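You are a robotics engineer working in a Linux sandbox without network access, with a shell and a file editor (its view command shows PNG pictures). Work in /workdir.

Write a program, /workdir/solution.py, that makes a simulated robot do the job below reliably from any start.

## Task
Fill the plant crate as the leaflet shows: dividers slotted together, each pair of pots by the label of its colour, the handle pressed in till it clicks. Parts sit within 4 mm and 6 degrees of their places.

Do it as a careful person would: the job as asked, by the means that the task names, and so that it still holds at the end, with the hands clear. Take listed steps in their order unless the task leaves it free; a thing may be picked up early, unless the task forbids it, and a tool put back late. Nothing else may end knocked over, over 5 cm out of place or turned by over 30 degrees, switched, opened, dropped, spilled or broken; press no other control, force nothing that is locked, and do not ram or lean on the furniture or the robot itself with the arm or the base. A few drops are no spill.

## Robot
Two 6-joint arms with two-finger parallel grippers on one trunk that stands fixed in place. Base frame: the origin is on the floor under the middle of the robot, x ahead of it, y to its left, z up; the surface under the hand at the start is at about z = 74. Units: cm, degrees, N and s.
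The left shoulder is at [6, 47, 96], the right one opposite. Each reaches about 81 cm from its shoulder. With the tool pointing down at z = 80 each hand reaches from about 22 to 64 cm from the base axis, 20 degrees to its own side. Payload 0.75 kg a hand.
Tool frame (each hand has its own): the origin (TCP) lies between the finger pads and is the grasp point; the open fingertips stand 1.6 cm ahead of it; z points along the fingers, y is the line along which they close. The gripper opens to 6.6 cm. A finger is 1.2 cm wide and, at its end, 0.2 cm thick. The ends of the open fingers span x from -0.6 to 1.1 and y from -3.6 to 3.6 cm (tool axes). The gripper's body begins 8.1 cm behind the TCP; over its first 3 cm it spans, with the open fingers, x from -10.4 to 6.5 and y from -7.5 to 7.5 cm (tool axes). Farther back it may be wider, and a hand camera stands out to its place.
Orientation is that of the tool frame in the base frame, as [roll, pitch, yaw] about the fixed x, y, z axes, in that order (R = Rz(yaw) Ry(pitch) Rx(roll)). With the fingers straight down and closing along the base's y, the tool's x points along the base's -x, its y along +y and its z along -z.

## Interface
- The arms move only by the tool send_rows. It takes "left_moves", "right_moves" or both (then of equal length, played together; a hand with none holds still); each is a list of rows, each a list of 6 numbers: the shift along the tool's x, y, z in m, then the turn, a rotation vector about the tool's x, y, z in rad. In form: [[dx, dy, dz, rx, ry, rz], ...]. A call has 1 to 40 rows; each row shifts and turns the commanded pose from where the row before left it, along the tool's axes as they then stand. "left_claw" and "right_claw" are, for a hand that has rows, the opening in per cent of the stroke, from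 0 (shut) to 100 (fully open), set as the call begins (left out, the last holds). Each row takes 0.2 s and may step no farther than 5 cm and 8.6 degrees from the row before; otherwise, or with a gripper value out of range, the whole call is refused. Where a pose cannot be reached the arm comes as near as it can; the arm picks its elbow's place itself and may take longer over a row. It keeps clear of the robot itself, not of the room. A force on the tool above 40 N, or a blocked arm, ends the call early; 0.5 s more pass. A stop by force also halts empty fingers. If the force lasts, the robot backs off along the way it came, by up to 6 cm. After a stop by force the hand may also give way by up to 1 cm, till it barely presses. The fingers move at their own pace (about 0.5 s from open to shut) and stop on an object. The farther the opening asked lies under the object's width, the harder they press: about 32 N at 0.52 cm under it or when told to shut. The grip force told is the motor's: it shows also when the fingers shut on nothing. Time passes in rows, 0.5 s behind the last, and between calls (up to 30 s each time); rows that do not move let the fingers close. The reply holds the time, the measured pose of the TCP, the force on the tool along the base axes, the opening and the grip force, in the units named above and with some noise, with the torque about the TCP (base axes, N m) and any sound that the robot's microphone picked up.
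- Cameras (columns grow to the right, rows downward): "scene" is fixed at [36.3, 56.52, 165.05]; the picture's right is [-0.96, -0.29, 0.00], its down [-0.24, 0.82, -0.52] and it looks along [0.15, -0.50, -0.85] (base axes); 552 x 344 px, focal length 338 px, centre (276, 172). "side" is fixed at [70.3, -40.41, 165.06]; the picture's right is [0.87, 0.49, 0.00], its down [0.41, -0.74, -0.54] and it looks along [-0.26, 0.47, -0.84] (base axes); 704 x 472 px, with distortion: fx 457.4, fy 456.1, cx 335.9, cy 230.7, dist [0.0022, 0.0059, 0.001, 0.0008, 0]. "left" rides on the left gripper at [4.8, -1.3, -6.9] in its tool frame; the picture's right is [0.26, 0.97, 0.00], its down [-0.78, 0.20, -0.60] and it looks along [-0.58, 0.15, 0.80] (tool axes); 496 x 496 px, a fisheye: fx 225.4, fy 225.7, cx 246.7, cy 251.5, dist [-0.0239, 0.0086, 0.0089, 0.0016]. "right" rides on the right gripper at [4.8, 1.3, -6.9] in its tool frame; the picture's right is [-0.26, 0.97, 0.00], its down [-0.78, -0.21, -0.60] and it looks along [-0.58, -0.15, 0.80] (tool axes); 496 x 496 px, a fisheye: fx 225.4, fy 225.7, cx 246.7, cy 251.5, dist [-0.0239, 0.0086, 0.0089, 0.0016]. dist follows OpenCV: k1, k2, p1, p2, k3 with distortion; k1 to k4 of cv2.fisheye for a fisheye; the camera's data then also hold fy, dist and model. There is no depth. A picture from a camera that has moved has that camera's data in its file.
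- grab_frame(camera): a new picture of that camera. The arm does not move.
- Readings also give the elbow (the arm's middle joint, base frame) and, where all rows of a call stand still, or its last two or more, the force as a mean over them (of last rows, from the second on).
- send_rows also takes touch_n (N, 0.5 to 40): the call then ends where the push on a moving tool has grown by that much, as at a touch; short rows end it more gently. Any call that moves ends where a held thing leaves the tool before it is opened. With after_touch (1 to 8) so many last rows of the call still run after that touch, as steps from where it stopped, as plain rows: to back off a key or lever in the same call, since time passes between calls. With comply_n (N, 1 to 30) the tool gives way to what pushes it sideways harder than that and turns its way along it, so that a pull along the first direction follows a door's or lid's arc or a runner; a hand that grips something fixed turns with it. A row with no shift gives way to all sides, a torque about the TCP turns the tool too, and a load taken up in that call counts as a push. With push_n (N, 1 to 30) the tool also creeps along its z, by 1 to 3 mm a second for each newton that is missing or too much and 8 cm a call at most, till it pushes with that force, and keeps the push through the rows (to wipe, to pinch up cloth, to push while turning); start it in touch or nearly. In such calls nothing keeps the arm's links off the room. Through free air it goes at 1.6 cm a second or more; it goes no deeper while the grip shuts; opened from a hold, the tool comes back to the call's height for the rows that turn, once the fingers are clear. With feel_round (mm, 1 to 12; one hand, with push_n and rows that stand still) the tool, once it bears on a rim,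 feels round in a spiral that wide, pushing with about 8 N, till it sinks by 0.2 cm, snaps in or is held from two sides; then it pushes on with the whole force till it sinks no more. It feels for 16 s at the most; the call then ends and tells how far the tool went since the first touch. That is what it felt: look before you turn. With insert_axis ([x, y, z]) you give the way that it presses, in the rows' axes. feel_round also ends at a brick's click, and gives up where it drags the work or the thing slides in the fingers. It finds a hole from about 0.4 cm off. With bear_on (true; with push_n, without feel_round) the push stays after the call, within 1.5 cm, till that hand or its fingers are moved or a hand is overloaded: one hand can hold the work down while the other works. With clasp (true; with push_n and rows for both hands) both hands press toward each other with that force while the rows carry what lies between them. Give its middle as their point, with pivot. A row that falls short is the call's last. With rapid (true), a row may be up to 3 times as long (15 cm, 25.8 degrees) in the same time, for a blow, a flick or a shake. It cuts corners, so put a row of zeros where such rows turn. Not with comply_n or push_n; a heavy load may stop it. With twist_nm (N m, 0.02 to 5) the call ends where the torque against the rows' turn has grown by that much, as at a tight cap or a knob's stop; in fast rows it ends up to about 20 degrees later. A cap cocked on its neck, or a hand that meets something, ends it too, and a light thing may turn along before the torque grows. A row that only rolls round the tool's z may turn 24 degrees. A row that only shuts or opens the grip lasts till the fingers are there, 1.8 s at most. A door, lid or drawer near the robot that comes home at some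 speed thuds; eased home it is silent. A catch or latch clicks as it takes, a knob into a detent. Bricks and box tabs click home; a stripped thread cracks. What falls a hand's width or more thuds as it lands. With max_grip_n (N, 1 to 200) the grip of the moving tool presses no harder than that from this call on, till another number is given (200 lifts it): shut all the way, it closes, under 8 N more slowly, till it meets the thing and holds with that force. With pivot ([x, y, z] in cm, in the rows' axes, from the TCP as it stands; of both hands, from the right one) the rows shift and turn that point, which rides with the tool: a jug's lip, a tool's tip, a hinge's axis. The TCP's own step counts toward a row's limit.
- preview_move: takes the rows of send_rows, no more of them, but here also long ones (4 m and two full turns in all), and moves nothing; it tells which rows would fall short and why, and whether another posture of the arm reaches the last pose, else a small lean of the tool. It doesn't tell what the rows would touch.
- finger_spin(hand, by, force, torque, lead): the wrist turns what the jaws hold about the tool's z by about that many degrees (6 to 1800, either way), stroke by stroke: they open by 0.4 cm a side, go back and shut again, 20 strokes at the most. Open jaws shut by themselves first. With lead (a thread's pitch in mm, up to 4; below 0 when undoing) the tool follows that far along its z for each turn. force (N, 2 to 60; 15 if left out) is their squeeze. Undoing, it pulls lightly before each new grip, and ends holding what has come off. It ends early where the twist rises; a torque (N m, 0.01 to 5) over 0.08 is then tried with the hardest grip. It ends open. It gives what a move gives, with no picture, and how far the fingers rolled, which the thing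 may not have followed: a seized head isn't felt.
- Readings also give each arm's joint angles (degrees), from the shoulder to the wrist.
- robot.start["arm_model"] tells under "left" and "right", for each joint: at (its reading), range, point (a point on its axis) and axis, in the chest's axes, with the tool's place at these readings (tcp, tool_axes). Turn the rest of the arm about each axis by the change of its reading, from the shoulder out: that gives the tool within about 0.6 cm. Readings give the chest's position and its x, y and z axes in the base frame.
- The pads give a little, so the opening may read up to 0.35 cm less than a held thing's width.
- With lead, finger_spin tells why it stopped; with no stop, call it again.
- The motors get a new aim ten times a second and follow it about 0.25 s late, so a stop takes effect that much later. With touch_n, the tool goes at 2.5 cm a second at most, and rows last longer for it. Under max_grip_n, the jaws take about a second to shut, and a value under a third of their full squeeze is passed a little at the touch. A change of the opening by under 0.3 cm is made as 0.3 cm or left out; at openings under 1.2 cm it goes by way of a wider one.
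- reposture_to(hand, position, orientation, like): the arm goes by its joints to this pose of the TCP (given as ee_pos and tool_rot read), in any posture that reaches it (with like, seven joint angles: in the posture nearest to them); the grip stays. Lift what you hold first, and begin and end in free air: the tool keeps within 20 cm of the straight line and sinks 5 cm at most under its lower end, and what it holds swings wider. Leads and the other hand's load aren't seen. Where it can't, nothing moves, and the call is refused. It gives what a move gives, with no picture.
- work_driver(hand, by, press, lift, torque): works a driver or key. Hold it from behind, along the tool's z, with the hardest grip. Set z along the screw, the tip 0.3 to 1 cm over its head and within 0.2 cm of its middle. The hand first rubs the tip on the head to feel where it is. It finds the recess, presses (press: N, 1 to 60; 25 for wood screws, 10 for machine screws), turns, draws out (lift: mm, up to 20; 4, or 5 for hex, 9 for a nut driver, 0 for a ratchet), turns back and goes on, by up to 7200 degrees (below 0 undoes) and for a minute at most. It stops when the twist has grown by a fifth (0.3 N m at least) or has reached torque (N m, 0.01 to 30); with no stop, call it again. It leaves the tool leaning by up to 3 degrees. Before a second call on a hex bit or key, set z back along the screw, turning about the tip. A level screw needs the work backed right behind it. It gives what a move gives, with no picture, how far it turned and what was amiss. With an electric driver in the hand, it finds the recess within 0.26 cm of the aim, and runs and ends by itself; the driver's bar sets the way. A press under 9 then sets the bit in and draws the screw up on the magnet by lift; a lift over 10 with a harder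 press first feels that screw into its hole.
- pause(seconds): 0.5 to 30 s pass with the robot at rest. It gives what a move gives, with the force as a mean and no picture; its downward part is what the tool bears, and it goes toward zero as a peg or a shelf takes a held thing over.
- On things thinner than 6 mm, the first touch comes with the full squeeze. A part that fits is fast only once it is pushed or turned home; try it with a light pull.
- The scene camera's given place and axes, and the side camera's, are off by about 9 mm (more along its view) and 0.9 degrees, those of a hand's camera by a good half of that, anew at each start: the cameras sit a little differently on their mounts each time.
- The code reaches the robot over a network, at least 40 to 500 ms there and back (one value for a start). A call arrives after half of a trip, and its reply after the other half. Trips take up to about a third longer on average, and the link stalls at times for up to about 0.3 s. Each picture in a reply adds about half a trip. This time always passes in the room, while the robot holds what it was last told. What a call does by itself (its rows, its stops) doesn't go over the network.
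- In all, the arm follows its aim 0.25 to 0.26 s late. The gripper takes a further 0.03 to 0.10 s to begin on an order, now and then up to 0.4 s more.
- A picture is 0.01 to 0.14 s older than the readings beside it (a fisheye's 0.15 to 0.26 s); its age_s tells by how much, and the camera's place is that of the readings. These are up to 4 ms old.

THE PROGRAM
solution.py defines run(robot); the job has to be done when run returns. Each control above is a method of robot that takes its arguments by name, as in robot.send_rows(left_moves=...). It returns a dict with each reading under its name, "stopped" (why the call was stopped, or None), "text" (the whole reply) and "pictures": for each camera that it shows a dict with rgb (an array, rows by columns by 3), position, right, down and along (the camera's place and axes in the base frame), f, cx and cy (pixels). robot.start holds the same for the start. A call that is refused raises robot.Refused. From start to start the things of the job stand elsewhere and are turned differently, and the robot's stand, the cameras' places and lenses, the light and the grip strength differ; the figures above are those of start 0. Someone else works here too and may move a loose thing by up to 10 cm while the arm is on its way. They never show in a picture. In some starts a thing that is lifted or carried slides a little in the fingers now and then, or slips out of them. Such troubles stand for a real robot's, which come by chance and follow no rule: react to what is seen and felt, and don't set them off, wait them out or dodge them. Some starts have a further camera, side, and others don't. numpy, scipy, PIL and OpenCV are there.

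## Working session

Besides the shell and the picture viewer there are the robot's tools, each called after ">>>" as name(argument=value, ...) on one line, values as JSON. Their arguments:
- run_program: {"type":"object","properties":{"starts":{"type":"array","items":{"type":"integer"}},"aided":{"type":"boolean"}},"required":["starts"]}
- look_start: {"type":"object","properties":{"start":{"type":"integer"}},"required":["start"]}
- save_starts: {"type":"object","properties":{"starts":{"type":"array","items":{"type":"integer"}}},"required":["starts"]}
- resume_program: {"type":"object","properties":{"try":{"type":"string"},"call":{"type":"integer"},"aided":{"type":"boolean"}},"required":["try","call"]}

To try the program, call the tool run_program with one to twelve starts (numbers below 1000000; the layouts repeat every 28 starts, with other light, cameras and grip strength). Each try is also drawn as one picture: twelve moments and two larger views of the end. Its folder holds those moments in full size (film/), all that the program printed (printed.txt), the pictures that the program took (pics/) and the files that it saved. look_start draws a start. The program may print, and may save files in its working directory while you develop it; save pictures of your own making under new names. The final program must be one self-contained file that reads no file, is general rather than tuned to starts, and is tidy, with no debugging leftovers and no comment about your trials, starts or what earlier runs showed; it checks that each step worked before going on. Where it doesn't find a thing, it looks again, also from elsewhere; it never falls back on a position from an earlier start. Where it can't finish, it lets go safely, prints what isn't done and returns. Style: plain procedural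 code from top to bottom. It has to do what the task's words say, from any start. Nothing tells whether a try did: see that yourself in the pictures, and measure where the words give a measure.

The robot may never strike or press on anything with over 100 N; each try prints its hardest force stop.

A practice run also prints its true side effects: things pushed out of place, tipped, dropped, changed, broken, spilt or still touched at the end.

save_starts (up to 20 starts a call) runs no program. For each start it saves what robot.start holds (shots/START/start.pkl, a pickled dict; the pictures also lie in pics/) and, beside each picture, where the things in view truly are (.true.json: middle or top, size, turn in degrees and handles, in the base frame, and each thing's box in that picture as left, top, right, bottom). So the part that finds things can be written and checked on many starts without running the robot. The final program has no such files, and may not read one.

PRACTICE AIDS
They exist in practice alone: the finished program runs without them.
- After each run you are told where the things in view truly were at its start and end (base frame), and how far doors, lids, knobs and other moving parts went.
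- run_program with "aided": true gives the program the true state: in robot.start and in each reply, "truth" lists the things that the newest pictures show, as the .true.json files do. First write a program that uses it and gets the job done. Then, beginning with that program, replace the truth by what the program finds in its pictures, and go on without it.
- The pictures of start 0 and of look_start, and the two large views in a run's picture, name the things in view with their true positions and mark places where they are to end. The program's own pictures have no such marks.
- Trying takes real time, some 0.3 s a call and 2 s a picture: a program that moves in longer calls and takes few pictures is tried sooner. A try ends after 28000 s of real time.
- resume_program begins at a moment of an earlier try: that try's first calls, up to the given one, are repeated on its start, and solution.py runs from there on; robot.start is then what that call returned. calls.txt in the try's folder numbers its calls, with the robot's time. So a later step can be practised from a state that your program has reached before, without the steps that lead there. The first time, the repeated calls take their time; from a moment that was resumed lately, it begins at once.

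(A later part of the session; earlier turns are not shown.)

```bash
cd /workdir; cat src/e_arm.py src/f_find.py src/g_look.py
```

```text
# ---------------------------------------------------------------- arms
# A hand has three poses: as commanded, as read from its motors, and as it truly is.
# The command lies off the reading by the arm's sag, and on the move also by each joint's friction.
# The truth lies off the reading by a bias (joint offsets and a small rest), learnt from pictures.

JOINTS = [0, 1, 3, 4, 5, 6]
DOWN = np.diag([-1.0, 1.0, -1.0])
STROKE = 6.6
WRIST = 20.0
REACH = 59.2
FOLDED = 25.0
SHOULDER = 1
WRIST_BEND = 4
LEVERS = np.array([55.0, 55.0, 30.0, 15.0, 20.0, 7.0])
STIFFNESS = np.array([2e4, 2e4, 2e4, 7e3, 7e3, 2e3])
# For each joint: a fixed part, and a part for each cm of the level distance to the hand's weight.
SAG = np.radians([[0, 0.35, -0.4, 0, 0, 0], [0, -0.0326, 0, -0.055, -0.026, 0]])
FRICTION = np.radians([[0.19, 0.26, 0.47, 0.2, 0.27, 0.2], [0, 0.0188, 0, 0, 0, 0]])


class Trouble(Exception):
    """A step of the job that could not be done."""


def forward(hand, joints):
    """Tool pose at these joint angles (rad), and how each joint moves the tool."""
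    T, axes, points = np.eye(4), [], []
    for axis, point, angle in zip(hand.axes, hand.points, joints - hand.zero):
        axes.append(T[:3, :3] @ axis)
        points.append(carry(T, point))
        R = cv2.Rodrigues(axis * angle)[0]
        T = T @ pose(point - R @ point, R)
    T = T @ hand.tool_at_zero
    return T, np.c_[np.cross(axes, T[:3, 3] - points), axes].T


def joints_for(hand, T, joints):
    scale = np.repeat([1 / WRIST, 1], 3)
    for _ in range(30):
        now, J = forward(hand, joints)
        J = J * scale[:, None]
        step = np.linalg.solve(J.T @ J + 1e-4 * np.eye(6), J.T @ (scale * step_between(now, T)))
        joints = joints + step * min(1, 0.3 / (np.abs(step).max() + 1e-12))
        joints = np.clip(joints, *hand.limits.T)
        if np.abs(step).max() < 1e-5:
            break
    return joints


def stretch(hand, T):
    """Distance from shoulder to wrist for tool poses; a low wrist counts more, as the shoulder's range ends."""
    arm = T[..., :3, 3] - WRIST * T[..., :3, 2] - hand.points[SHOULDER]
    return np.linalg.norm(arm, axis=-1) + 0.25 * np.maximum(0, -arm[..., 2])


def overreach(hand, T):
    """By how much tool poses lie beyond the arm's reach; lying too near the shoulder counts a little."""
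    return np.maximum(stretch(hand, T) - REACH, 0.15 * (FOLDED - stretch(hand, T))).clip(0)


def reachable(hand, T, most=REACH + 0.5, least=FOLDED):
    """T, shifted toward the shoulder or away from it as far as need be."""
    T, inward = T.copy(), unit(hand.points[SHOULDER, :2] - T[:2, 3])
    for _ in range(8):
        T[:2, 3] += inward * (stretch(hand, T) - np.clip(stretch(hand, T), least, most))
    return T


def attainable(hand, T):
    """Whether the joints allow this pose of the tool, with the elbow and the wrist both bent."""
    if overreach(hand, T) > 0.5:
        return False
    joints = joints_for(hand, T, hand.zero)
    return joints[WRIST_BEND] > 0.3 and np.abs(step_between(forward(hand, joints)[0], T)).max() < 0.02


def command_for(hand, aim, joints, strain=0.0):
    """The command that keeps the tool at the aim, against this share (-1 to 1) of each joint's friction."""
    T, J = forward(hand, joints)
    levers = np.cross(J[3:].T, 10 * T[:3, 2])[:, 2] - J[2]
    fixed, loaded = SAG + strain * FRICTION
    return nudge(aim, step_between(T, forward(hand, joints + fixed + loaded * levers + hand.trim)[0]))


def pushing(hand, T, force, point=(0, 0, 0)):
    """Where to send the soft arm so that its tool, held up at T, pushes with this force at this point of its own."""
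    now, J = forward(hand, hand.joints)
    torque = J.T @ np.r_[force, np.cross(T[:3, :3] @ point, force)]
    return nudge(T, step_between(now, forward(hand, hand.joints + torque / STIFFNESS)[0]))


def take_readings(hand, reply):
    hand.read = pose(reply[hand.name + "_ee_pos"], turn(*reply[hand.name + "_tool_rot"]))
    hand.joints = np.radians(reply[hand.name + "_joint angles"])[JOINTS]
    hand.gap = reply[hand.name + "_finger_gap"]


def make_hand(robot, name):
    model = robot.start["arm_model"][name]
    chest = np.array(robot.start["chest position"])
    hand = SimpleNamespace(robot=robot, name=name, holds=None, lost=None, heard="", adrift=0)
    hand.axes = unit(np.array(model["axis"])[JOINTS])
    hand.points = np.array(model["point"])[JOINTS] + chest
    hand.zero = np.radians(model["at"])[JOINTS]
    hand.limits = np.radians(model["range"])[JOINTS]
    hand.tool_at_zero = pose(model["tcp"] + chest, Rotation.from_matrix(np.transpose(model["tool_axes"])).as_matrix())
    take_readings(hand, robot.start)
    hand.trim, hand.bias = np.zeros(6), np.zeros(12)
    hand.aim, hand.command = hand.read, command_for(hand, hand.read, hand.joints)
    hand.bias_doubt = np.diag(np.r_[np.radians([0.7, 0.7, 1.2, 2, 2.5, 4]), [0.2] * 3, np.radians([0.4] * 3)] ** 2)
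    hand.mount = hand.given_mount = inverse(hand.read) @ camera_pose(robot.start["pictures"][name])
    return hand


def bias_map(hand, joints):
    return np.c_[forward(hand, joints)[1], np.eye(6)]


def true_pose(hand):
    return nudge(hand.read, bias_map(hand, hand.joints) @ hand.bias)


def reading_for(hand, T, joints):
    """What the motors read when the tool truly is at T."""
    read = T
    for _ in range(2):
        joints = joints_for(hand, read, joints)
        read = nudge(T, -bias_map(hand, joints) @ hand.bias)
    return read


def learn_bias(hand, seen):
    """Takes in that a picture showed the tool at this pose."""
    H, doubt = bias_map(hand, hand.joints), hand.bias_doubt
    doubt[6:, 6:] += np.diag(np.r_[[0.1] * 3, np.radians([0.25] * 3)] ** 2)
    gain = doubt @ H.T @ np.linalg.inv(H @ doubt @ H.T + np.diag(np.r_[[0.005] * 3, [2e-4] * 3] ** 2))
    hand.bias = hand.bias + gain @ (step_between(hand.read, seen) - H @ hand.bias)
    hand.bias_doubt = doubt - gain @ H @ doubt


def send(hand, commands, gap=None, **options):
    """Leads the command through these poses, a row for each where the step allows it."""
    rows, at = [], hand.command
    for T in commands:
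        step = step_between(at, T)
        count = int(max(1, np.ceil(np.linalg.norm(step[:3]) / 4.8), np.ceil(np.linalg.norm(step[3:]) / 0.14)))
        for _ in range(count):
            rows.append((np.r_[step[:3] @ at[:3, :3] / 100, step[3:] @ at[:3, :3]] / count).tolist())
            at = nudge(at, step / count)
    if gap is not None:
        options[hand.name + "_claw"] = float(np.clip(100 * gap / STROKE, 0, 100))
    for first in range(0, len(rows), 40):
        reply = hand.robot.send_rows(**{hand.name + "_moves": rows[first:first + 40]}, **options)
        take_readings(hand, reply)
        hand.command = at
        hand.heard += str(reply.get("heard", ""))
        reply["short"] = reply["stopped"] or any("out of reach" in key for key in reply)
        if reply["short"]:
            hand.aim, hand.command, hand.adrift = hand.read, command_for(hand, hand.read, hand.joints), 2
            break
    if hand.holds and (hand.gap < 0.5 * hand.held_gap or "left the tool" in str(reply["stopped"])):
        hand.lost, hand.holds = hand.holds, None
        raise Trouble(f"the {hand.lost} slipped out of the fingers")
    return reply


def paces(length, pace, easing):
    """The shares of a way that its rows end at; when easing, the last ones get shorter."""
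    left = [0.0]
    while left[-1] < length or len(left) < 2:
        left.append(left[-1] + (min(pace, 0.3 + left[-1]) if easing else pace))
    return 1 - np.array(left[-2::-1]) / left[-1]


def stroke(hand, stops, pace=2.5, blocked=False, **options):
    """Moves the tool through true poses, pace cm a row, with each joint's friction added on the way.
    Unless the way may be blocked, what it then falls short by trims the sag, or after a stop the known command."""
    aim, strain, commands = hand.aim, np.zeros(6), []
    joints = joints_for(hand, aim, hand.joints)
    for k, (T, speed) in enumerate(zip(stops, np.broadcast_to(pace, len(stops)))):
        start, step = aim, step_between(aim, reading_for(hand, reachable(hand, T, REACH + 0.7, 0), joints))
        length = max(np.linalg.norm(step[:3]), np.degrees(np.linalg.norm(step[3:])) * speed / min(7, 1 + 3 * speed))
        for part in paces(length, speed, k == len(stops) - 1):
            aim = nudge(start, step * part)
            before, joints = joints, joints_for(hand, aim, joints)
            strain = np.clip(strain + (joints - before) * LEVERS / 0.06, -1, 1)
            commands.append(command_for(hand, aim, joints, strain))
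    hand.aim = aim
    reply = send(hand, commands + commands[-1:] * 2 + [command_for(hand, aim, joints)], **options)
    if reply["stopped"] and not blocked:
        raise Trouble(f"the {hand.name} hand has met something on its way")
    if blocked or reply["short"]:
        return
    J = forward(hand, joints)[1]
    lag = np.linalg.lstsq(J, step_between(hand.read, aim), rcond=1e-3)[0] * (np.abs(strain) == 1)
    if hand.adrift:
        hand.command, hand.adrift = nudge(hand.command, -J @ lag), hand.adrift - 1
    else:
        hand.trim = np.clip(hand.trim + 0.35 * np.clip(lag, -0.008, 0.008), -0.012, 0.012)
    hand.aim = hand.read


def miss(hand, T):
    """How far the tool is from T, counting a turn by what it does 10 cm away."""
    step = step_between(true_pose(hand), T)
    return max(np.linalg.norm(step[:3]), 10 * np.linalg.norm(step[3:]))


def move(hand, stops, within=1.0, pace=2.5, **options):
    """A stroke, and further ones until the tool is that near to the last stop."""
    stroke(hand, stops, pace, **options)
    for _ in range(3):
        if miss(hand, stops[-1]) > within:
            stroke(hand, stops[-1:], np.min(pace))


def set_gap(hand, gap, **options):
    send(hand, [hand.command] * 2, gap, **options)


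def facing(yaw, lean=0.0):
    """Fingers down, the camera looking along yaw, the fingertips leaning that way too."""
    return turn(0, -lean, yaw) @ DOWN


# ---------------------------------------------------------------- finding things from afar

CELL = 0.5


def level_grid(half_x, half_y):
    x, y = np.meshgrid(np.arange(-half_x, half_x + 0.1, CELL), np.arange(-half_y, half_y + 0.1, CELL), indexing="ij")
    return np.stack([x, y, 0 * x], -1)


def top_view(picture, camera, points):
    """The picture's colours at a grid of points, and where it shows them."""
    points = carry(inverse(camera), points)
    return colours_at(picture, project(picture, points)), in_view(picture, points)


def blueness(colour):
    return (colour[..., 2] - colour[..., 0]) / (colour.sum(-1) + 60)


def find_rectangle(views, grid, half_x, half_y, margin, yaws):
    """Pose of the rectangle that stands out most from its margin in these top views (values, where seen)."""
    spots = level_grid(*[np.ceil(np.hypot(half_x, half_y) + margin)] * 2)
    best = (-np.inf, None)
    for yaw in yaws:
        outside = (np.abs(spots @ turn(z=yaw))[..., :2] - (half_x, half_y)).max(-1)
        inner, outer = ((outside > low) & (outside <= low + margin) for low in (-margin, 0))
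        score = 0
        for values, seen in views:
            means = []
            for band in (inner, outer):
                total, share = (cv2.filter2D(layer.astype(np.float32), -1, band / band.sum(),
                                             borderType=cv2.BORDER_CONSTANT) for layer in (values * seen, seen))
                means.append(total / (share + 1e-3))
            score = score + (means[0] - means[1]) * share
        at = np.unravel_index(np.argmax(score), score.shape)
        if score[at] > best[0]:
            best = (score[at], pose(grid[at], turn(z=yaw)))
    return best[1]


def guess_board(pictures):
    grid = level_grid(45, 75) + (48, 0, BOARD_TOP)
    views = []
    for picture in pictures:
        colour, seen = top_view(picture, camera_pose(picture), grid)
        views.append((blueness(colour), seen & (colour.max(-1) > 60)))
    return find_rectangle(views, grid, 16, 43, 4, range(-30, 31, 3))


# ---------------------------------------------------------------- keeping track of things
# job.things holds the shapes and job.poses the poses of all that is known; a hand's pose is its camera's.
# job.seats holds the pose in the crate of each part that is already in it.


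def shoot(job, hand):
    picture = job.robot.grab_frame(camera=hand.name)["pictures"][hand.name]
    hand.read = camera_pose(picture) @ inverse(hand.given_mount)
    return picture


def place_riders(job):
    """Brings the poses of what rides on a hand or in the crate up to date."""
    for hand in job.hands:
        job.poses[hand.name] = true_pose(hand) @ hand.mount
        job.things[hand.name] = gripper_shape(hand.gap, inverse(hand.mount))
        if hand.holds:
            job.poses[hand.holds] = true_pose(hand) @ hand.grip
    for name, seat in job.seats.items():
        job.poses[name] = job.poses["crate"] @ seat


def stays(job, name, shift, angle, at=(0, 0, 0)):
    """Belief that a thing is about where it is thought to be."""
    return tie("board", name, inverse(job.poses["board"]) @ job.poses[name], shift, angle, at)


def standing(job, name, shift, angle):
    return stays(job, name, (shift, shift, 0.01), (0.03, 0.03, angle))


def camera_stays(job, hand, shift, angle):
    return stays(job, hand.name, shift, angle, inverse(hand.mount)[:3, 3])


def counts(tally, name):
    return np.sum([(0, 0)] + [count for (_, thing), count in tally.items() if thing == name], axis=0)


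def share(tally, name):
    """Which share of a thing's edges in view was met; less where only a few were in view."""
    met, seen = counts(tally, name)
    return met / max(seen, 20)


def calibrate_camera(hand, shots):
    """Finds how the camera sits on the hand from the fingers' edges in these (picture, opening)."""
    things = {k: finger_edges(gap) for k, (_, gap) in enumerate(shots)}
    views = [(picture, "camera", [k]) for k, (picture, _) in enumerate(shots)]
    ties = [tie(0, "camera", hand.given_mount, 0.7, 0.35)]
    best = -1
    for reach in (20, 40, 60, 90):
        poses = {**dict.fromkeys(things, np.eye(4)), "camera": hand.given_mount}
        for width in (reach, reach // 2, 10):
            search(views, things, poses, ["camera"], ties, width)
        met, seen = np.sum(list(refine(views, things, poses, ["camera"], ties).values()), axis=0)
        if met / seen > best:
            best, hand.mount = met / seen, poses["camera"]
        if best > 0.85:
            break
    return best


def lookout(job, hand, along, yaw=0.0):
    """Tool pose from which a hand's camera overlooks the board's whole depth."""
    return reachable(hand, job.poses["board"] @ pose((-8, along, 21), facing(yaw, 20)), REACH - 1)


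def aimed_at(views, names):
    return [(picture, camera, names) for picture, camera, _ in views]


def locate_camera(job, hand, view, shift, angle):
    """Wide search for a camera's pose among known things, from further starting poses while few edges are met."""
    things, poses, camera = job.things, job.poses, hand.name
    belief, first = camera_stays(job, hand, shift, angle), poses[camera]
    random, best = np.random.default_rng(0), (0, first)
    for attempt in range(15):
        poses[camera] = nudge(first, random.normal(size=6) * belief[3] * 0.7 * (attempt > 0))
        for reach, part in ((60, 0.8), (25, 0.35), (10, 0.12)):
            search([view], things, poses, [camera], [camera_stays(job, hand, part * shift, part * angle)], reach)
        tally = refine([view], things, poses, [camera], [belief], (6, 4, 3, 2))
        met, seen = np.sum([(0, 0), *tally.values()], axis=0)
        best = max(best, (met / max(seen, 100), poses[camera]), key=lambda fit: fit[0])
        if best[0] > 0.62:
            break
    trace("locate", camera, attempt, round(best[0], 2))
    poses[camera] = best[1]
    return best[0]


def settle_base(job):
    """Sets the board, with all that is known on it, where both arms' readings agree best with their pictures."""
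    poses = job.poses
    ties = [tie("base", "board", poses["board"], (3, 3, 0.2), (0.2, 0.2, 4))]
    ties += [tie("base", hand.name, hand.read @ hand.mount, 0.4, 2.5, inverse(hand.mount)[:3, 3]) for hand in job.hands]
    poses["base"] = np.eye(4)
    for _ in range(3):
        apply_step(poses, ["base"], np.linalg.solve(*tie_equations(ties, poses, ["base"])))
    back = inverse(poses.pop("base"))
    for name in poses:
        poses[name] = back @ poses[name]
    for hand in job.hands:
        learn_bias(hand, poses[hand.name] @ inverse(hand.mount))


def find_crate(job, views):
    """Looks for the crate all over the board."""
    board = job.poses["board"]
    grid = level_grid(16, 43) + (0, 0, RIM / 2)
    tops = [top_view(picture, inverse(board) @ job.poses[camera], grid) for picture, camera, _ in views]
    tops = [(-blueness(colour), seen & (colour.max(-1) > 80)) for colour, seen in tops]
    job.poses["crate"] = board @ pose((0, 0, -RIM / 2)) @ find_rectangle(tops, grid, 7.5, 10.8, 2.5, range(-40, 41, 5))
    job.things["crate"] = crate_shape()
    views = aimed_at(views, ["crate"])
    for reach, shift, angle in ((30, 1.5, 5), (10, 0.4, 1.5)):
        search(views, job.things, job.poses, ["crate"], [standing(job, "crate", shift, angle)], reach)
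    return share(refine(views, job.things, job.poses, ["crate"], [standing(job, "crate", 1, 3)], (6, 4, 3, 2)), "crate")


def balanced(job, picture, camera, points):
    """Colours at these points, rid of the picture's cast by way of the board's blue, and where they are in view."""
    colour, seen = top_view(picture, job.poses[camera], carry(job.poses["board"], level_grid(16, 43)[::4, ::4]))
    blue = colour[seen & (blueness(colour) >= np.median(blueness(colour)[seen]))]
    colour, seen = top_view(picture, job.poses[camera], points)
    return colour * BOARD_BLUE / np.median(blue, axis=0), seen


def covered(eye, points, things, poses):
    """Which of these points have one of the things in front of them or right behind."""
    beyond = points + 8 * unit(points - eye)
    return hidden(eye, beyond.reshape(-1, 3), things, poses, -0.5).reshape(points.shape[:-1])


def lying(place, yaw):
    """Pose of a pot on its side on a level surface, its middle over this place, its plant toward yaw."""
    return pose(place, turn(z=yaw)) @ pose((0, 0, 2.03), turn(y=79.5)) @ pose((0, 0, -2.2))


def fit_pot(job, views, start, reach, shift):
    name = "pot"
    things, poses = {**job.things, name: pot_shape()}, {**job.poses, name: start}
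    views = aimed_at(views, [name])
    level = pose(rotation=start[:3, :3].T @ poses["board"][:3, :3])
    upright = start[2, 2] > 0.9
    for width, spread in ((reach, shift), (6, 0.3)):
        belief = [tie("board", name, inverse(poses["board"]) @ poses[name], (spread, spread, 0.03),
                      (0.1, 0.1, 0.1 if upright else 12 * spread), pose((0, 0, 2.2)) @ level)]
        search(views, things, poses, [name], belief, width)
    return share(refine(views, things, poses, [name], belief, (3, 2)), name), poses[name]


def tints(colour):
    """How far a balanced colour is that of a purple, green or yellow plant, or of clay: each from 0 to 1."""
    red, green, blue = np.moveaxis((colour + 5) / (colour + 5).sum(-1, keepdims=True), -1, 0)
    lead = [np.minimum(red, blue - 0.02) - green, green - np.maximum(red, blue) - 0.02,
            np.minimum(green - blue - 0.1, np.minimum(green - red + 0.12, red - green + 0.01)),
            np.minimum(red - green - 0.1, green - blue)]
    return np.clip(np.stack(lead, -1) / 0.03, 0, 1)


def tint_of(job, views, points, blind):
    """Votes for each of the three colours at these points, which the blind things may hide."""
    votes = np.zeros(3)
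    for picture, camera, _ in views:
        colour, seen = balanced(job, picture, camera, points)
        seen[seen] = ~hidden(job.poses[camera][:3, 3], points[seen], *blind)
        votes += tints(colour)[seen][:, :3].sum(0)
    return votes


def find_pots(job, views, count):
    """Up to so many pots that aren't known yet: their poses, and the votes for their plants' colours."""
    board = job.poses["board"]
    spots = level_grid(30, 60)[::2, ::2]
    grid = carry(board, spots + (0, 0, 3.3))
    eyes, signs, sights = [job.poses[camera][:3, 3] for _, camera, _ in views], [], []
    for eye, (picture, camera, _) in zip(eyes, views):
        colour, seen = balanced(job, picture, camera, grid)
        sights.append(seen & ~covered(eye, grid, job.things, job.poses))
        signs.append(tints(colour).max(-1) * sights[-1])
    found = []
    for _ in range(count + 8):
        merit = cv2.GaussianBlur(np.sum(signs, 0) / np.maximum(np.sum(sights, 0), 1), (0, 0), 1.4)
        at = np.unravel_index(np.argmax(merit), merit.shape)
        if len(found) == count or merit[at] < 0.15:
            break
        place = spots[at]
        floors = [z for z, possible in ((0, (np.abs(place[:2]) < (18, 45)).all()),
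                                        (-BOARD_THICKNESS, (np.abs(place[:2]) > (15, 42)).any())) if possible]
        fits = [fit_pot(job, views, board @ pose(place + (0, 0, z)), 24, 1.3) for z in floors]
        if max(met for met, _ in fits) < 0.65:
            fits += [fit_pot(job, views, board @ lying(place + (0, 0, z), yaw), 20, 1.0)
                     for z in floors for yaw in range(0, 360, 45)]
        met, T = max(fits, key=lambda fit: fit[0])
        middle = carry(T, (0, 0, 2.2))
        trace("  pot?", place[:2], round(merit[at], 2), round(met, 2), carry(inverse(board), middle), round(T[2, 2], 2))
        others = [other for other, _ in found] + [job.poses[name] for name in job.pots]
        is_pot = met > 0.58 and all(np.linalg.norm(carry(other, (0, 0, 2.2)) - middle) > 3.5 for other in others)
        clay = {"pot": shape([], pot_shape()["solids"][:1])}
        plant = np.vstack([level_grid(1.5, 1.5) * 0.8 + (0, 0, z) for z in (5, 5.8)])
        votes = tint_of(job, views, carry(T, plant), ({**job.things, **clay}, {**job.poses, "pot": T}))
        if is_pot and (votes.max() > 10 or T[2, 2] < 0.9):
            found.append((T, votes))
        for eye, sign in zip(eyes, signs):
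            sign[np.linalg.norm(spots - place, axis=-1) < 2] = 0
            sign[is_pot & covered(eye, grid, {"pot": pot_shape()}, {"pot": T})] = 0
    return found
```

```bash
cd /workdir; cat src/h_track.py src/i_handle.py src/k_run.py
```

```text
def note_grip(hand, grip):
    """Keeps a held part's pose in the tool, rid of what the flat pads rule out; only the round handle can roll."""
    rolls = hand.holds == "handle"
    off = step_between(np.eye(4), inverse(hand.grasp) @ inverse(grip)) * (1, 0, 1, rolls, 1, rolls)
    hand.grip = inverse(hand.grasp @ nudge(np.eye(4), off))


def gripped(job, hand, shift, angle):
    """Belief that a held part lies flat between the fingers, where it may have slid and swung."""
    axes, roll = inverse(hand.grip), 0.4
    if hand.holds == "handle":
        across = unit(axes[:3, 1] * (1, 0, 1))
        axes, roll = pose(axes[:3, 3], np.c_[(0, 1, 0), across, np.cross((0, 1, 0), across)]), angle
    return tie(hand.name, hand.holds, inverse(hand.mount) @ hand.grip, (shift, 0.04, shift), (roll, angle, 0.4), axes)


def find_again(job, views, belief):
    """Searches these views for the thing of a belief. Returns the share of its edges that is then met."""
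    name = belief[1]
    views, reach = aimed_at(views, [name]), int(np.clip(50 * belief[3][:3].max(), 8, 60))
    search(views, job.things, job.poses, [name], [belief], reach)
    return share(refine(views, job.things, job.poses, [name], [belief], (4, 2)), name)


def find_held(job, hand):
    """Finds a held part, which may have slid down in the fingers or swung. Returns the belief about it."""
    name, grip, tool = hand.holds, hand.grip, job.poses[hand.name] @ inverse(hand.mount)
    down, best = unit(-tool[2, :3] * (1, 0, 1)), (0, tool @ grip)
    slides = (0.4, 0.8) if len(job.views) > 1 or name in job.pots else ()
    for slide, spreads in [(0, (1,))] + [(slide, (1,)) for slide in slides] + [(0.3, (3, 1)), (0.3, (8, 2.5))]:
        if len(spreads) > 1 and best[0] > 0.5:
            break
        hand.grip = pose(slide * down) @ grip
        job.poses[name] = tool @ hand.grip
        for spread in spreads:
            met = find_again(job, job.views, gripped(job, hand, 0.15 * spread, 1.5 * spread))
        best = max(best, (met - 0.07 * (slide > 0) - 0.01 * spreads[0], job.poses[name]), key=lambda fit: fit[0])
    job.poses[name] = best[1]
    hand.grip = grip
    if best[0] > 0.3:
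        trace_slide(hand, inverse(tool) @ best[1])
        note_grip(hand, inverse(tool) @ best[1])
    return gripped(job, hand, 0.2, 2)


def find_scene(job, hands):
    """Fits the cameras and the crate to the last pictures; a crate that has been moved is looked for afresh.
    Returns the beliefs about them."""
    things, poses, views = job.things, job.poses, job.views
    cameras, expected = [hand.name for hand in hands], dict(poses)
    ties = [camera_stays(job, hand, 0.3, 0.9) for hand in hands] + [standing(job, "crate", 0.4, 1.5)]
    for view, belief in zip(views, ties):
        search([view], things, poses, [view[1]], [belief], 18)
    search(aimed_at(views, ["crate"]), things, poses, ["crate"], ties[-1:], 20)
    met, seen = counts(refine(views, things, poses, cameras + ["crate"], ties, (5, 3)), "crate")
    if seen > 50 and met < 0.4 * seen:
        fitted = dict(poses)
        poses.update(expected)
        refine(aimed_at(views, ["board"]), things, poses, cameras, ties[:-1], (12, 8, 5, 3))
        if find_crate(job, views) < 0.55:
            poses.update(fitted)
        trace("   CRATE?", met, seen, step_between(expected["crate"], poses["crate"]) * DEG)
        ties[-1] = standing(job, "crate", 0.4, 1.5)
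    for name, seat in job.seats.items():
        poses[name] = poses["crate"] @ seat
    return ties


def look(job, hands, loose=()):
    """Takes a picture with each of these hands, and fits to them their poses, the crate, what the hands hold
    and the loose things, each given as a belief. Returns the share of each thing's edges that was met."""
    things, poses = job.things, job.poses
    job.views = views = [(shoot(job, hand), hand.name, ["board", "crate"]) for hand in hands]
    place_riders(job)
    before = {belief[1]: poses[belief[1]] for belief in loose}
    ties = find_scene(job, hands) + list(loose)
    for belief in loose:
        find_again(job, views, belief)
    ties += [find_held(job, hand) for hand in hands if hand.holds]
    free = [belief[1] for belief in ties]
    tally = refine(aimed_at(views, ["board"] + free[len(hands):]), things, poses, free, ties, (4, 3, 2, 2))
    met = {name: share(tally, name) for name in things}
    for hand in hands:
        tool = poses[hand.name] @ inverse(hand.mount)
        if hand.holds and met[hand.holds] > 0.35:
            trace_slide(hand, inverse(tool) @ poses[hand.holds])
            note_grip(hand, inverse(tool) @ poses[hand.holds])
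        found, seen = np.sum([tally.get((hand.name, name), (0, 0)) for name in ("board", "crate")], axis=0)
        if found > max(15, 0.4 * seen):
            learn_bias(hand, tool)
    for name in before:
        if met[name] < 0.35:
            poses[name] = before[name]
        elif name in job.seats:
            job.seats[name] = inverse(poses["crate"]) @ poses[name]
    place_riders(job)
    trace_look(job, tally)
    return met


def rack_parts():
    """The parts in the rack: shape, and pose on the board."""
    parts = {"long divider": (divider_shape(10, (-3.3, 3.3), False), pose((5, RACK_Y, 0.3))),
             "handle": (handle_shape(), pose((13, RACK_Y, 0.45), turn(y=-2)))}
    for name, x in (("first short divider", -3), ("second short divider", 1)):
        parts[name] = (divider_shape(6.7, (0,), True), pose((x, RACK_Y, 0.3)))
    for k in range(3):
        parts[f"label {k + 1}"] = (label_shape(), pose((-11, RACK_Y + 7.5 * (k - 1), 0.3)))
    return parts


def racked(job, name):
    return stays(job, name, (0.05, 0.25, 0.02), (0.3, 1.0, 0.3))


def get_ready(job, hand, along, yaw):
    """Brings a hand over the board and finds how its camera sits on it. Returns a picture."""
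    shots = [(job.robot.start["pictures"][hand.name], hand.gap)]
    stroke(hand, [lookout(job, hand, along, yaw)], TRAVEL, gap=2.0)
    for _ in range(3):
        shots.append((shoot(job, hand), hand.gap))
        set_gap(hand, STROKE)
        shots.append((shoot(job, hand), hand.gap))
        met = calibrate_camera(hand, shots)
        trace(hand.name, "cal", round(met, 2))
        if met > 0.6:
            return shots[-1][0]
        shots = []
        stroke(hand, [raised(true_pose(hand), 3)], gap=4.0)
    raise Trouble(f"the {hand.name} camera doesn't make out its fingers")


def survey(job):
    """Gets to know the arms and cameras, the board with its rack, and the crate."""
    job.things["board"], job.poses["board"] = board_shape(), guess_board(job.robot.start["pictures"].values())
    for name, (form, place) in rack_parts().items():
        job.things[name], job.poses[name] = form, job.poses["board"] @ place
    left, right = job.hands
    pictures = [get_ready(job, left, 18, -10), get_ready(job, right, -12, 15)]
    place_riders(job)
    job.views = [(pictures[0], "left", ["board", "long divider"]), (pictures[1], "right", ["board", "crate"])]
    locate_camera(job, left, job.views[0], 2, 3.5)
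    trace("crate", round(find_crate(job, job.views[:1]), 2))
    locate_camera(job, right, job.views[1], 2.5, 4)
    settle_base(job)


def forget(job, name):
    for record in (job.things, job.poses, job.seats, job.pots):
        record.pop(name, None)


def note_pots(job):
    """Adds the pots that the last pictures show and that aren't known yet."""
    for T, votes in find_pots(job, job.views, 6 - len(job.pots)):
        name = next(f"pot {k}" for k in range(1, 7) if f"pot {k}" not in job.pots)
        job.things[name], job.poses[name], job.pots[name] = pot_shape(), T, votes
        trace(name, carry(inverse(job.poses["board"]), T[:3, 3]), round(T[2, 2], 2), votes.round())


def gather_pots(job):
    """Looks over the board from one place after another till all six pots are known."""
    left, right = job.hands
    note_pots(job)
    for hand, along, yaw in ((right, -30, 0), (right, -36, -35), (right, -20, 45), (left, 16, -45), (right, -12, -20),
                             (left, 30, 0), (right, -40, 30)):
        if len(job.pots) == 6:
            break
        make_way(job, hand)
        travel(job, hand, [lookout(job, hand, along, yaw)], gap=STROKE)
        look(job, [hand])
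        note_pots(job)
    if len(job.pots) < 6:
        raise Trouble("not all six pots are to be seen")


# ---------------------------------------------------------------- handling
# A grasp is the tool's pose in a part's axes.

TRAVEL = 4.0
CRUISE = 11.5
SOFT_GRIP = 10
HARD_GRIP = 200
LEANS = np.arange(-20, 46)


def fingertips_at(place, rotation):
    return pose(place, rotation) @ pose((-0.28, 0, -TIP))


def aloft(job, hand, T, height):
    """T, raised till the gripper and what it holds are that high over the board."""
    points = gripper_points(hand.gap)
    if hand.holds:
        points = np.vstack([points, carry(hand.grip, job.things[hand.holds]["corners"])])
    return reachable(hand, raised(T, max(0, job.poses["board"][2, 3] + height - carry(T, points)[:, 2].min())))


def travel(job, hand, stops, height=CRUISE, **options):
    """Up, across and down to these stops. A wide turn of the wrist goes the way that its joints allow."""
    swing = joints_for(hand, aloft(job, hand, stops[0], height), hand.zero) - hand.joints
    parts = np.linspace(0, 1, 2 + int(np.abs(swing[[3, 5]]).max() / 1.2))[1:-1]
    between = [forward(hand, hand.joints + part * swing)[0] for part in parts]
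    way = [aloft(job, hand, T, height) for T in (true_pose(hand), *between, stops[0])]
    stroke(hand, way + stops, [2.5] + [TRAVEL] * (len(way) - 1) + [2.0] * len(stops), **options)


def make_way(job, hand, crate=None):
    """Takes the other hand to where it is out of this one's way and has the crate in view."""
    left, right = job.hands
    if hand is right:
        other, T = left, lookout(job, left, 24, -45)
    else:
        crate = job.poses["crate"] if crate is None else crate
        other, T = right, reachable(right, crate @ pose((-9, -19, 14), facing(50, 25)), REACH)
    if miss(other, T) > 3:
        travel(job, other, [T], gap=STROKE)


@lru_cache
def leaning(grasp_at):
    return np.array([grasp_at(lean) for lean in LEANS])


def best_lean(hand, grasp_at, places, wish=0):
    """The lean nearest to the wish at which a kind of grasp is within reach at all of the part's places."""
    beyond = np.max([overreach(hand, T @ leaning(grasp_at)) for T in places], axis=0)
    return LEANS[np.argmin(100 * beyond + np.abs(LEANS - wish))]


def clearance(job, points, but):
    """About how far these points stay from the board and from all known things but those named."""
    least = points[:, 2].min() - job.poses["board"][2, 3] + BOARD_THICKNESS / 2
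    for name in set(job.things) - {"left", "right", *but}:
        local = carry(inverse(job.poses[name]), points)
        least = min([least] + [(local @ planes[:, :3].T + planes[:, 3]).max(1).min()
                               for planes, _ in job.things[name]["solids"]])
    return least


def holding_at(job, hand, place, offset=(0, 0, 0), force=(0, 0, 0), tilt=None, pivot=np.zeros(3)):
    """Where to send the tool to hold its part so far off a place in the crate, tilted about a point of the part
    and pushing with a force there; all in that place's axes."""
    place = job.poses["crate"] @ place
    T = place @ pose(pivot + offset, tilt) @ pose(-pivot) @ inverse(hand.grip)
    return pushing(hand, T, place[:3, :3] @ force, carry(hand.grip, pivot))


def feet_of(job, hand, place, feet):
    """How far the held part's feet are from where they would be at a place in the crate, in that place's axes."""
    return carry(inverse(job.poses["crate"] @ place) @ true_pose(hand) @ hand.grip, feet) - feet


def take(job, hand, name, grasp, belief, gap, width, force, height=CRUISE, tip=np.eye(4)):
    """Finds a part near its known place and shuts the fingers on it."""
    make_way(job, hand)
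    travel(job, hand, [backed(job.poses[name] @ tip @ grasp, 4.5)], height, gap=gap)
    job.seats.pop(name, None)
    for _ in range(2):
        if look(job, [hand], [belief(job, name)])[name] < 0.4:
            hand.lost = name
            raise Trouble(f"the {name} is not where it was")
        T = job.poses[name] @ tip @ grasp
        if np.linalg.norm(carry(inverse(T), true_pose(hand)[:3, 3])[:2]) < 1.2:
            break
        move(hand, [backed(T, 4.5)], 0.5, 1.5)
    move(hand, [backed(T, 2.5), T], 0.3, 1.0)
    trace("   grasp miss", step_between(T, true_pose(hand)) * MM)
    if miss(hand, T) < 0.8:
        set_gap(hand, 0, max_grip_n=force)
        trace("   gap", hand.gap)
    if abs(hand.gap - width) > 0.13 + 0.05 * width:
        let_go(job, hand, gap)
        raise Trouble(f"the fingers missed the {name}")
    hand.holds, hand.held_gap, hand.grasp = name, hand.gap, grasp
    note_grip(hand, inverse(true_pose(hand)) @ job.poses[name])
    look(job, [hand])


def pull_up(hand, height):
    """Draws the held part straight up out of its slots in short strokes, and rocks it where it binds."""
    hand.aim, start, risen, stuck = hand.read, true_pose(hand) @ hand.grip, 0.0, 0
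    while risen < height - 0.6:
        aim = min(height, risen + 1.7)
        stroke(hand, [raised(start, aim) @ inverse(hand.grip)], 0.7, True)
        if (true_pose(hand) @ hand.grip)[2, 3] < start[2, 3] + aim - 0.8 + 0.2 * (aim < risen + 1):
            stuck += 1
            here, hand.aim = true_pose(hand) @ hand.grip, hand.read
            trace("   BINDS", step_between(start, here) * MM)
            if stuck > 4:
                stroke(hand, [true_pose(hand)], 0.7, True)
                raise Trouble(f"the {hand.holds} is stuck")
            here = raised(start, here[2, 3] - start[2, 3])
            rocked = [here @ pose(rotation=turn(x * stuck, y * stuck)) for x, y in ((1, 0), (0, 2), (-1, 0), (0, -2), (0, 0))]
            stroke(hand, [pushing(hand, T @ inverse(hand.grip), (0, 0, 1 + stuck), hand.grip[:3, 3]) for T in rocked], 0.4, True)
        risen = (true_pose(hand) @ hand.grip)[2, 3] - start[2, 3]


def let_go(job, hand, gap):
    """Opens the fingers and draws them back."""
    place_riders(job)
    hand.holds, hand.aim = None, hand.read
    set_gap(hand, gap)
    T = true_pose(hand)
    stroke(hand, [backed(T, 1.5), backed(T, 4.5)], [0.8, 2.0])


def seated(job, name, shift, angle):
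    return tie("crate", name, job.seats[name], shift, angle)


def leave_in(job, hand, gap, eyes, shift, angle):
    """Lets go of a part in the crate and finds how it stands there."""
    name = hand.holds
    job.seats[name] = inverse(job.poses["crate"]) @ true_pose(hand) @ hand.grip
    if name in job.pots:
        job.seats[name] = pose((*job.seats[name][:2, 3], FLOOR), turn(z=heading(job.seats[name])))
    let_go(job, hand, gap)
    if look(job, eyes, [seated(job, name, shift, angle)])[name] < 0.35:
        hand.lost = name
        raise Trouble(f"the {name} is not to be seen in the crate")


def off_seat(job, name, seat, points):
    """How far these points of a part in the crate are from their places, in the axes of its seat."""
    return carry(inverse(seat) @ job.seats[name], points) - points


def free_spots(job, hand, near, but, room):
    """Places on the board, clear of the rack, with so much room and within the hand's reach; the nearest first."""
    spots = carry(job.poses["board"], level_grid(12, 25.5)[::3, ::3].reshape(-1, 3) - (0, 13, 0))
    far = np.linalg.norm(spots - hand.points[SHOULDER], axis=1)
    spots = sorted(spots[(far > 42) & (far < 68)], key=lambda spot: np.linalg.norm(spot - near))
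    return [spot for spot in spots if from_crate(job.poses["crate"], spot) > room
            and all(np.linalg.norm(spot - job.poses[name][:3, 3]) > room + 3.5 for name in set(job.pots) - set(but))]


def set_down(job, hand, place, gap):
    """Sets the held part down on the board."""
    travel(job, hand, [raised(place, 1.5) @ inverse(hand.grip)], 7.0 if hand.holds in job.pots else CRUISE)
    look(job, [hand])
    stroke(hand, [raised(place, -0.25) @ inverse(hand.grip)], 0.5, True)
    name = hand.holds
    let_go(job, hand, gap)
    job.poses[name] = place


# ---------------------------------------------------------------- the job


def take_stock(job):
    survey(job)
    look(job, job.hands, [racked(job, name) for name in rack_parts()])
    job.labels = label_colours(job)


def put_aside(job, hand):
    """Sets the held pot down on the nearest free spot."""
    name = hand.holds
    set_down(job, hand, standing_place(job, hand, name, true_pose(hand)[:3, 3]), STROKE)
    hand.lost = name


def seek_part(job, hand, name):
    """Looks for a divider, a label or the handle from farther off, and from several sides."""
    for yaw in (0, -40, -80):
        over = pose(job.poses[name][:3, 3], turn(z=yaw)) @ pose((-8, 0, 19), facing(0, 20))
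        travel(job, hand, [reachable(hand, over, REACH)], gap=STROKE)
        if look(job, [hand], [stays(job, name, (0.6, 0.6, 0.2), 3)])[name] > 0.5:
            return
    raise Trouble(f"the {name} is not to be found")


def recover(job):
    """After a step has failed: frees a hand of its pot, and finds again what a hand has lost."""
    for hand in job.hands:
        if hand.holds in job.pots:
            put_aside(job, hand)
        name, hand.lost = hand.lost, None
        if name:
            (seek_pot if name in job.pots else seek_part)(job, hand, name)


def persist(job, step, *details):
    """Does a step, and does it again where it fails."""
    for tries_left in range(4, -1, -1):
        try:
            recover(job)
            return step(job, *details)
        except (Trouble, job.robot.Refused) as trouble:
            trace("TROUBLE", job.robot.n, trouble)
            checkpoint(job)
            if not tries_left:
                raise


def withdraw(job, hand):
    """Lowers what a hand still holds onto the crate or the board, lets go, and lifts the hand clear."""
    if hand.holds:
        corners = carry(true_pose(hand) @ hand.grip, job.things[hand.holds]["corners"])
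        floor = job.poses["board"][2, 3] + RIM * (from_crate(job.poses["crate"], corners).min() == 0)
        hand.holds = None
        stroke(hand, [raised(true_pose(hand), min(0, floor - corners[:, 2].min()))], 0.5, True, touch_n=10)
        let_go(job, hand, STROKE)
    stroke(hand, [aloft(job, hand, raised(true_pose(hand), 3), 16)], blocked=True)


def run(robot):
    job = new_job(robot)
    do_steps(job, 0)


def do_steps(job, first):
    steps = [("finding the kit", take_stock), ("finding the pots", gather_pots),
             ("bringing the crate within reach", shift_crate),
             ("first short divider", fit_divider, "first short divider", short_seat(-3.3), short_grasp, 6.7, 0.2),
             ("second short divider", fit_divider, "second short divider", short_seat(3.3), short_grasp, 6.7, 0.2),
             ("long divider", fit_divider, "long divider", pose((0, 0, FLOOR)), long_grasp, 10, -0.2, -5)]
    steps += [(f"{colour} pot", plant_pot, index) for index, (colour, _) in enumerate(CELLS)]
    steps += [("centring the pots", check_pots)]
    steps += [(f"{colour} label", fit_label, colour) for colour in reversed(ROWS)]
    steps += [("handle", fit_handle), ("pressing the handle home", press_handle)]
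    for done, (what, *step) in enumerate(steps):
        if done < first:
            continue
        try:
            persist(job, *step)
            trace("STEP", done, what, end=" ")
            checkpoint(job)
        except (Trouble, job.robot.Refused) as trouble:
            report(f"Stopped, as {trouble}. Not done: {', '.join(step[0] for step in steps[done:])}.")
            break
    for hand in job.hands:
        withdraw(job, hand)
```

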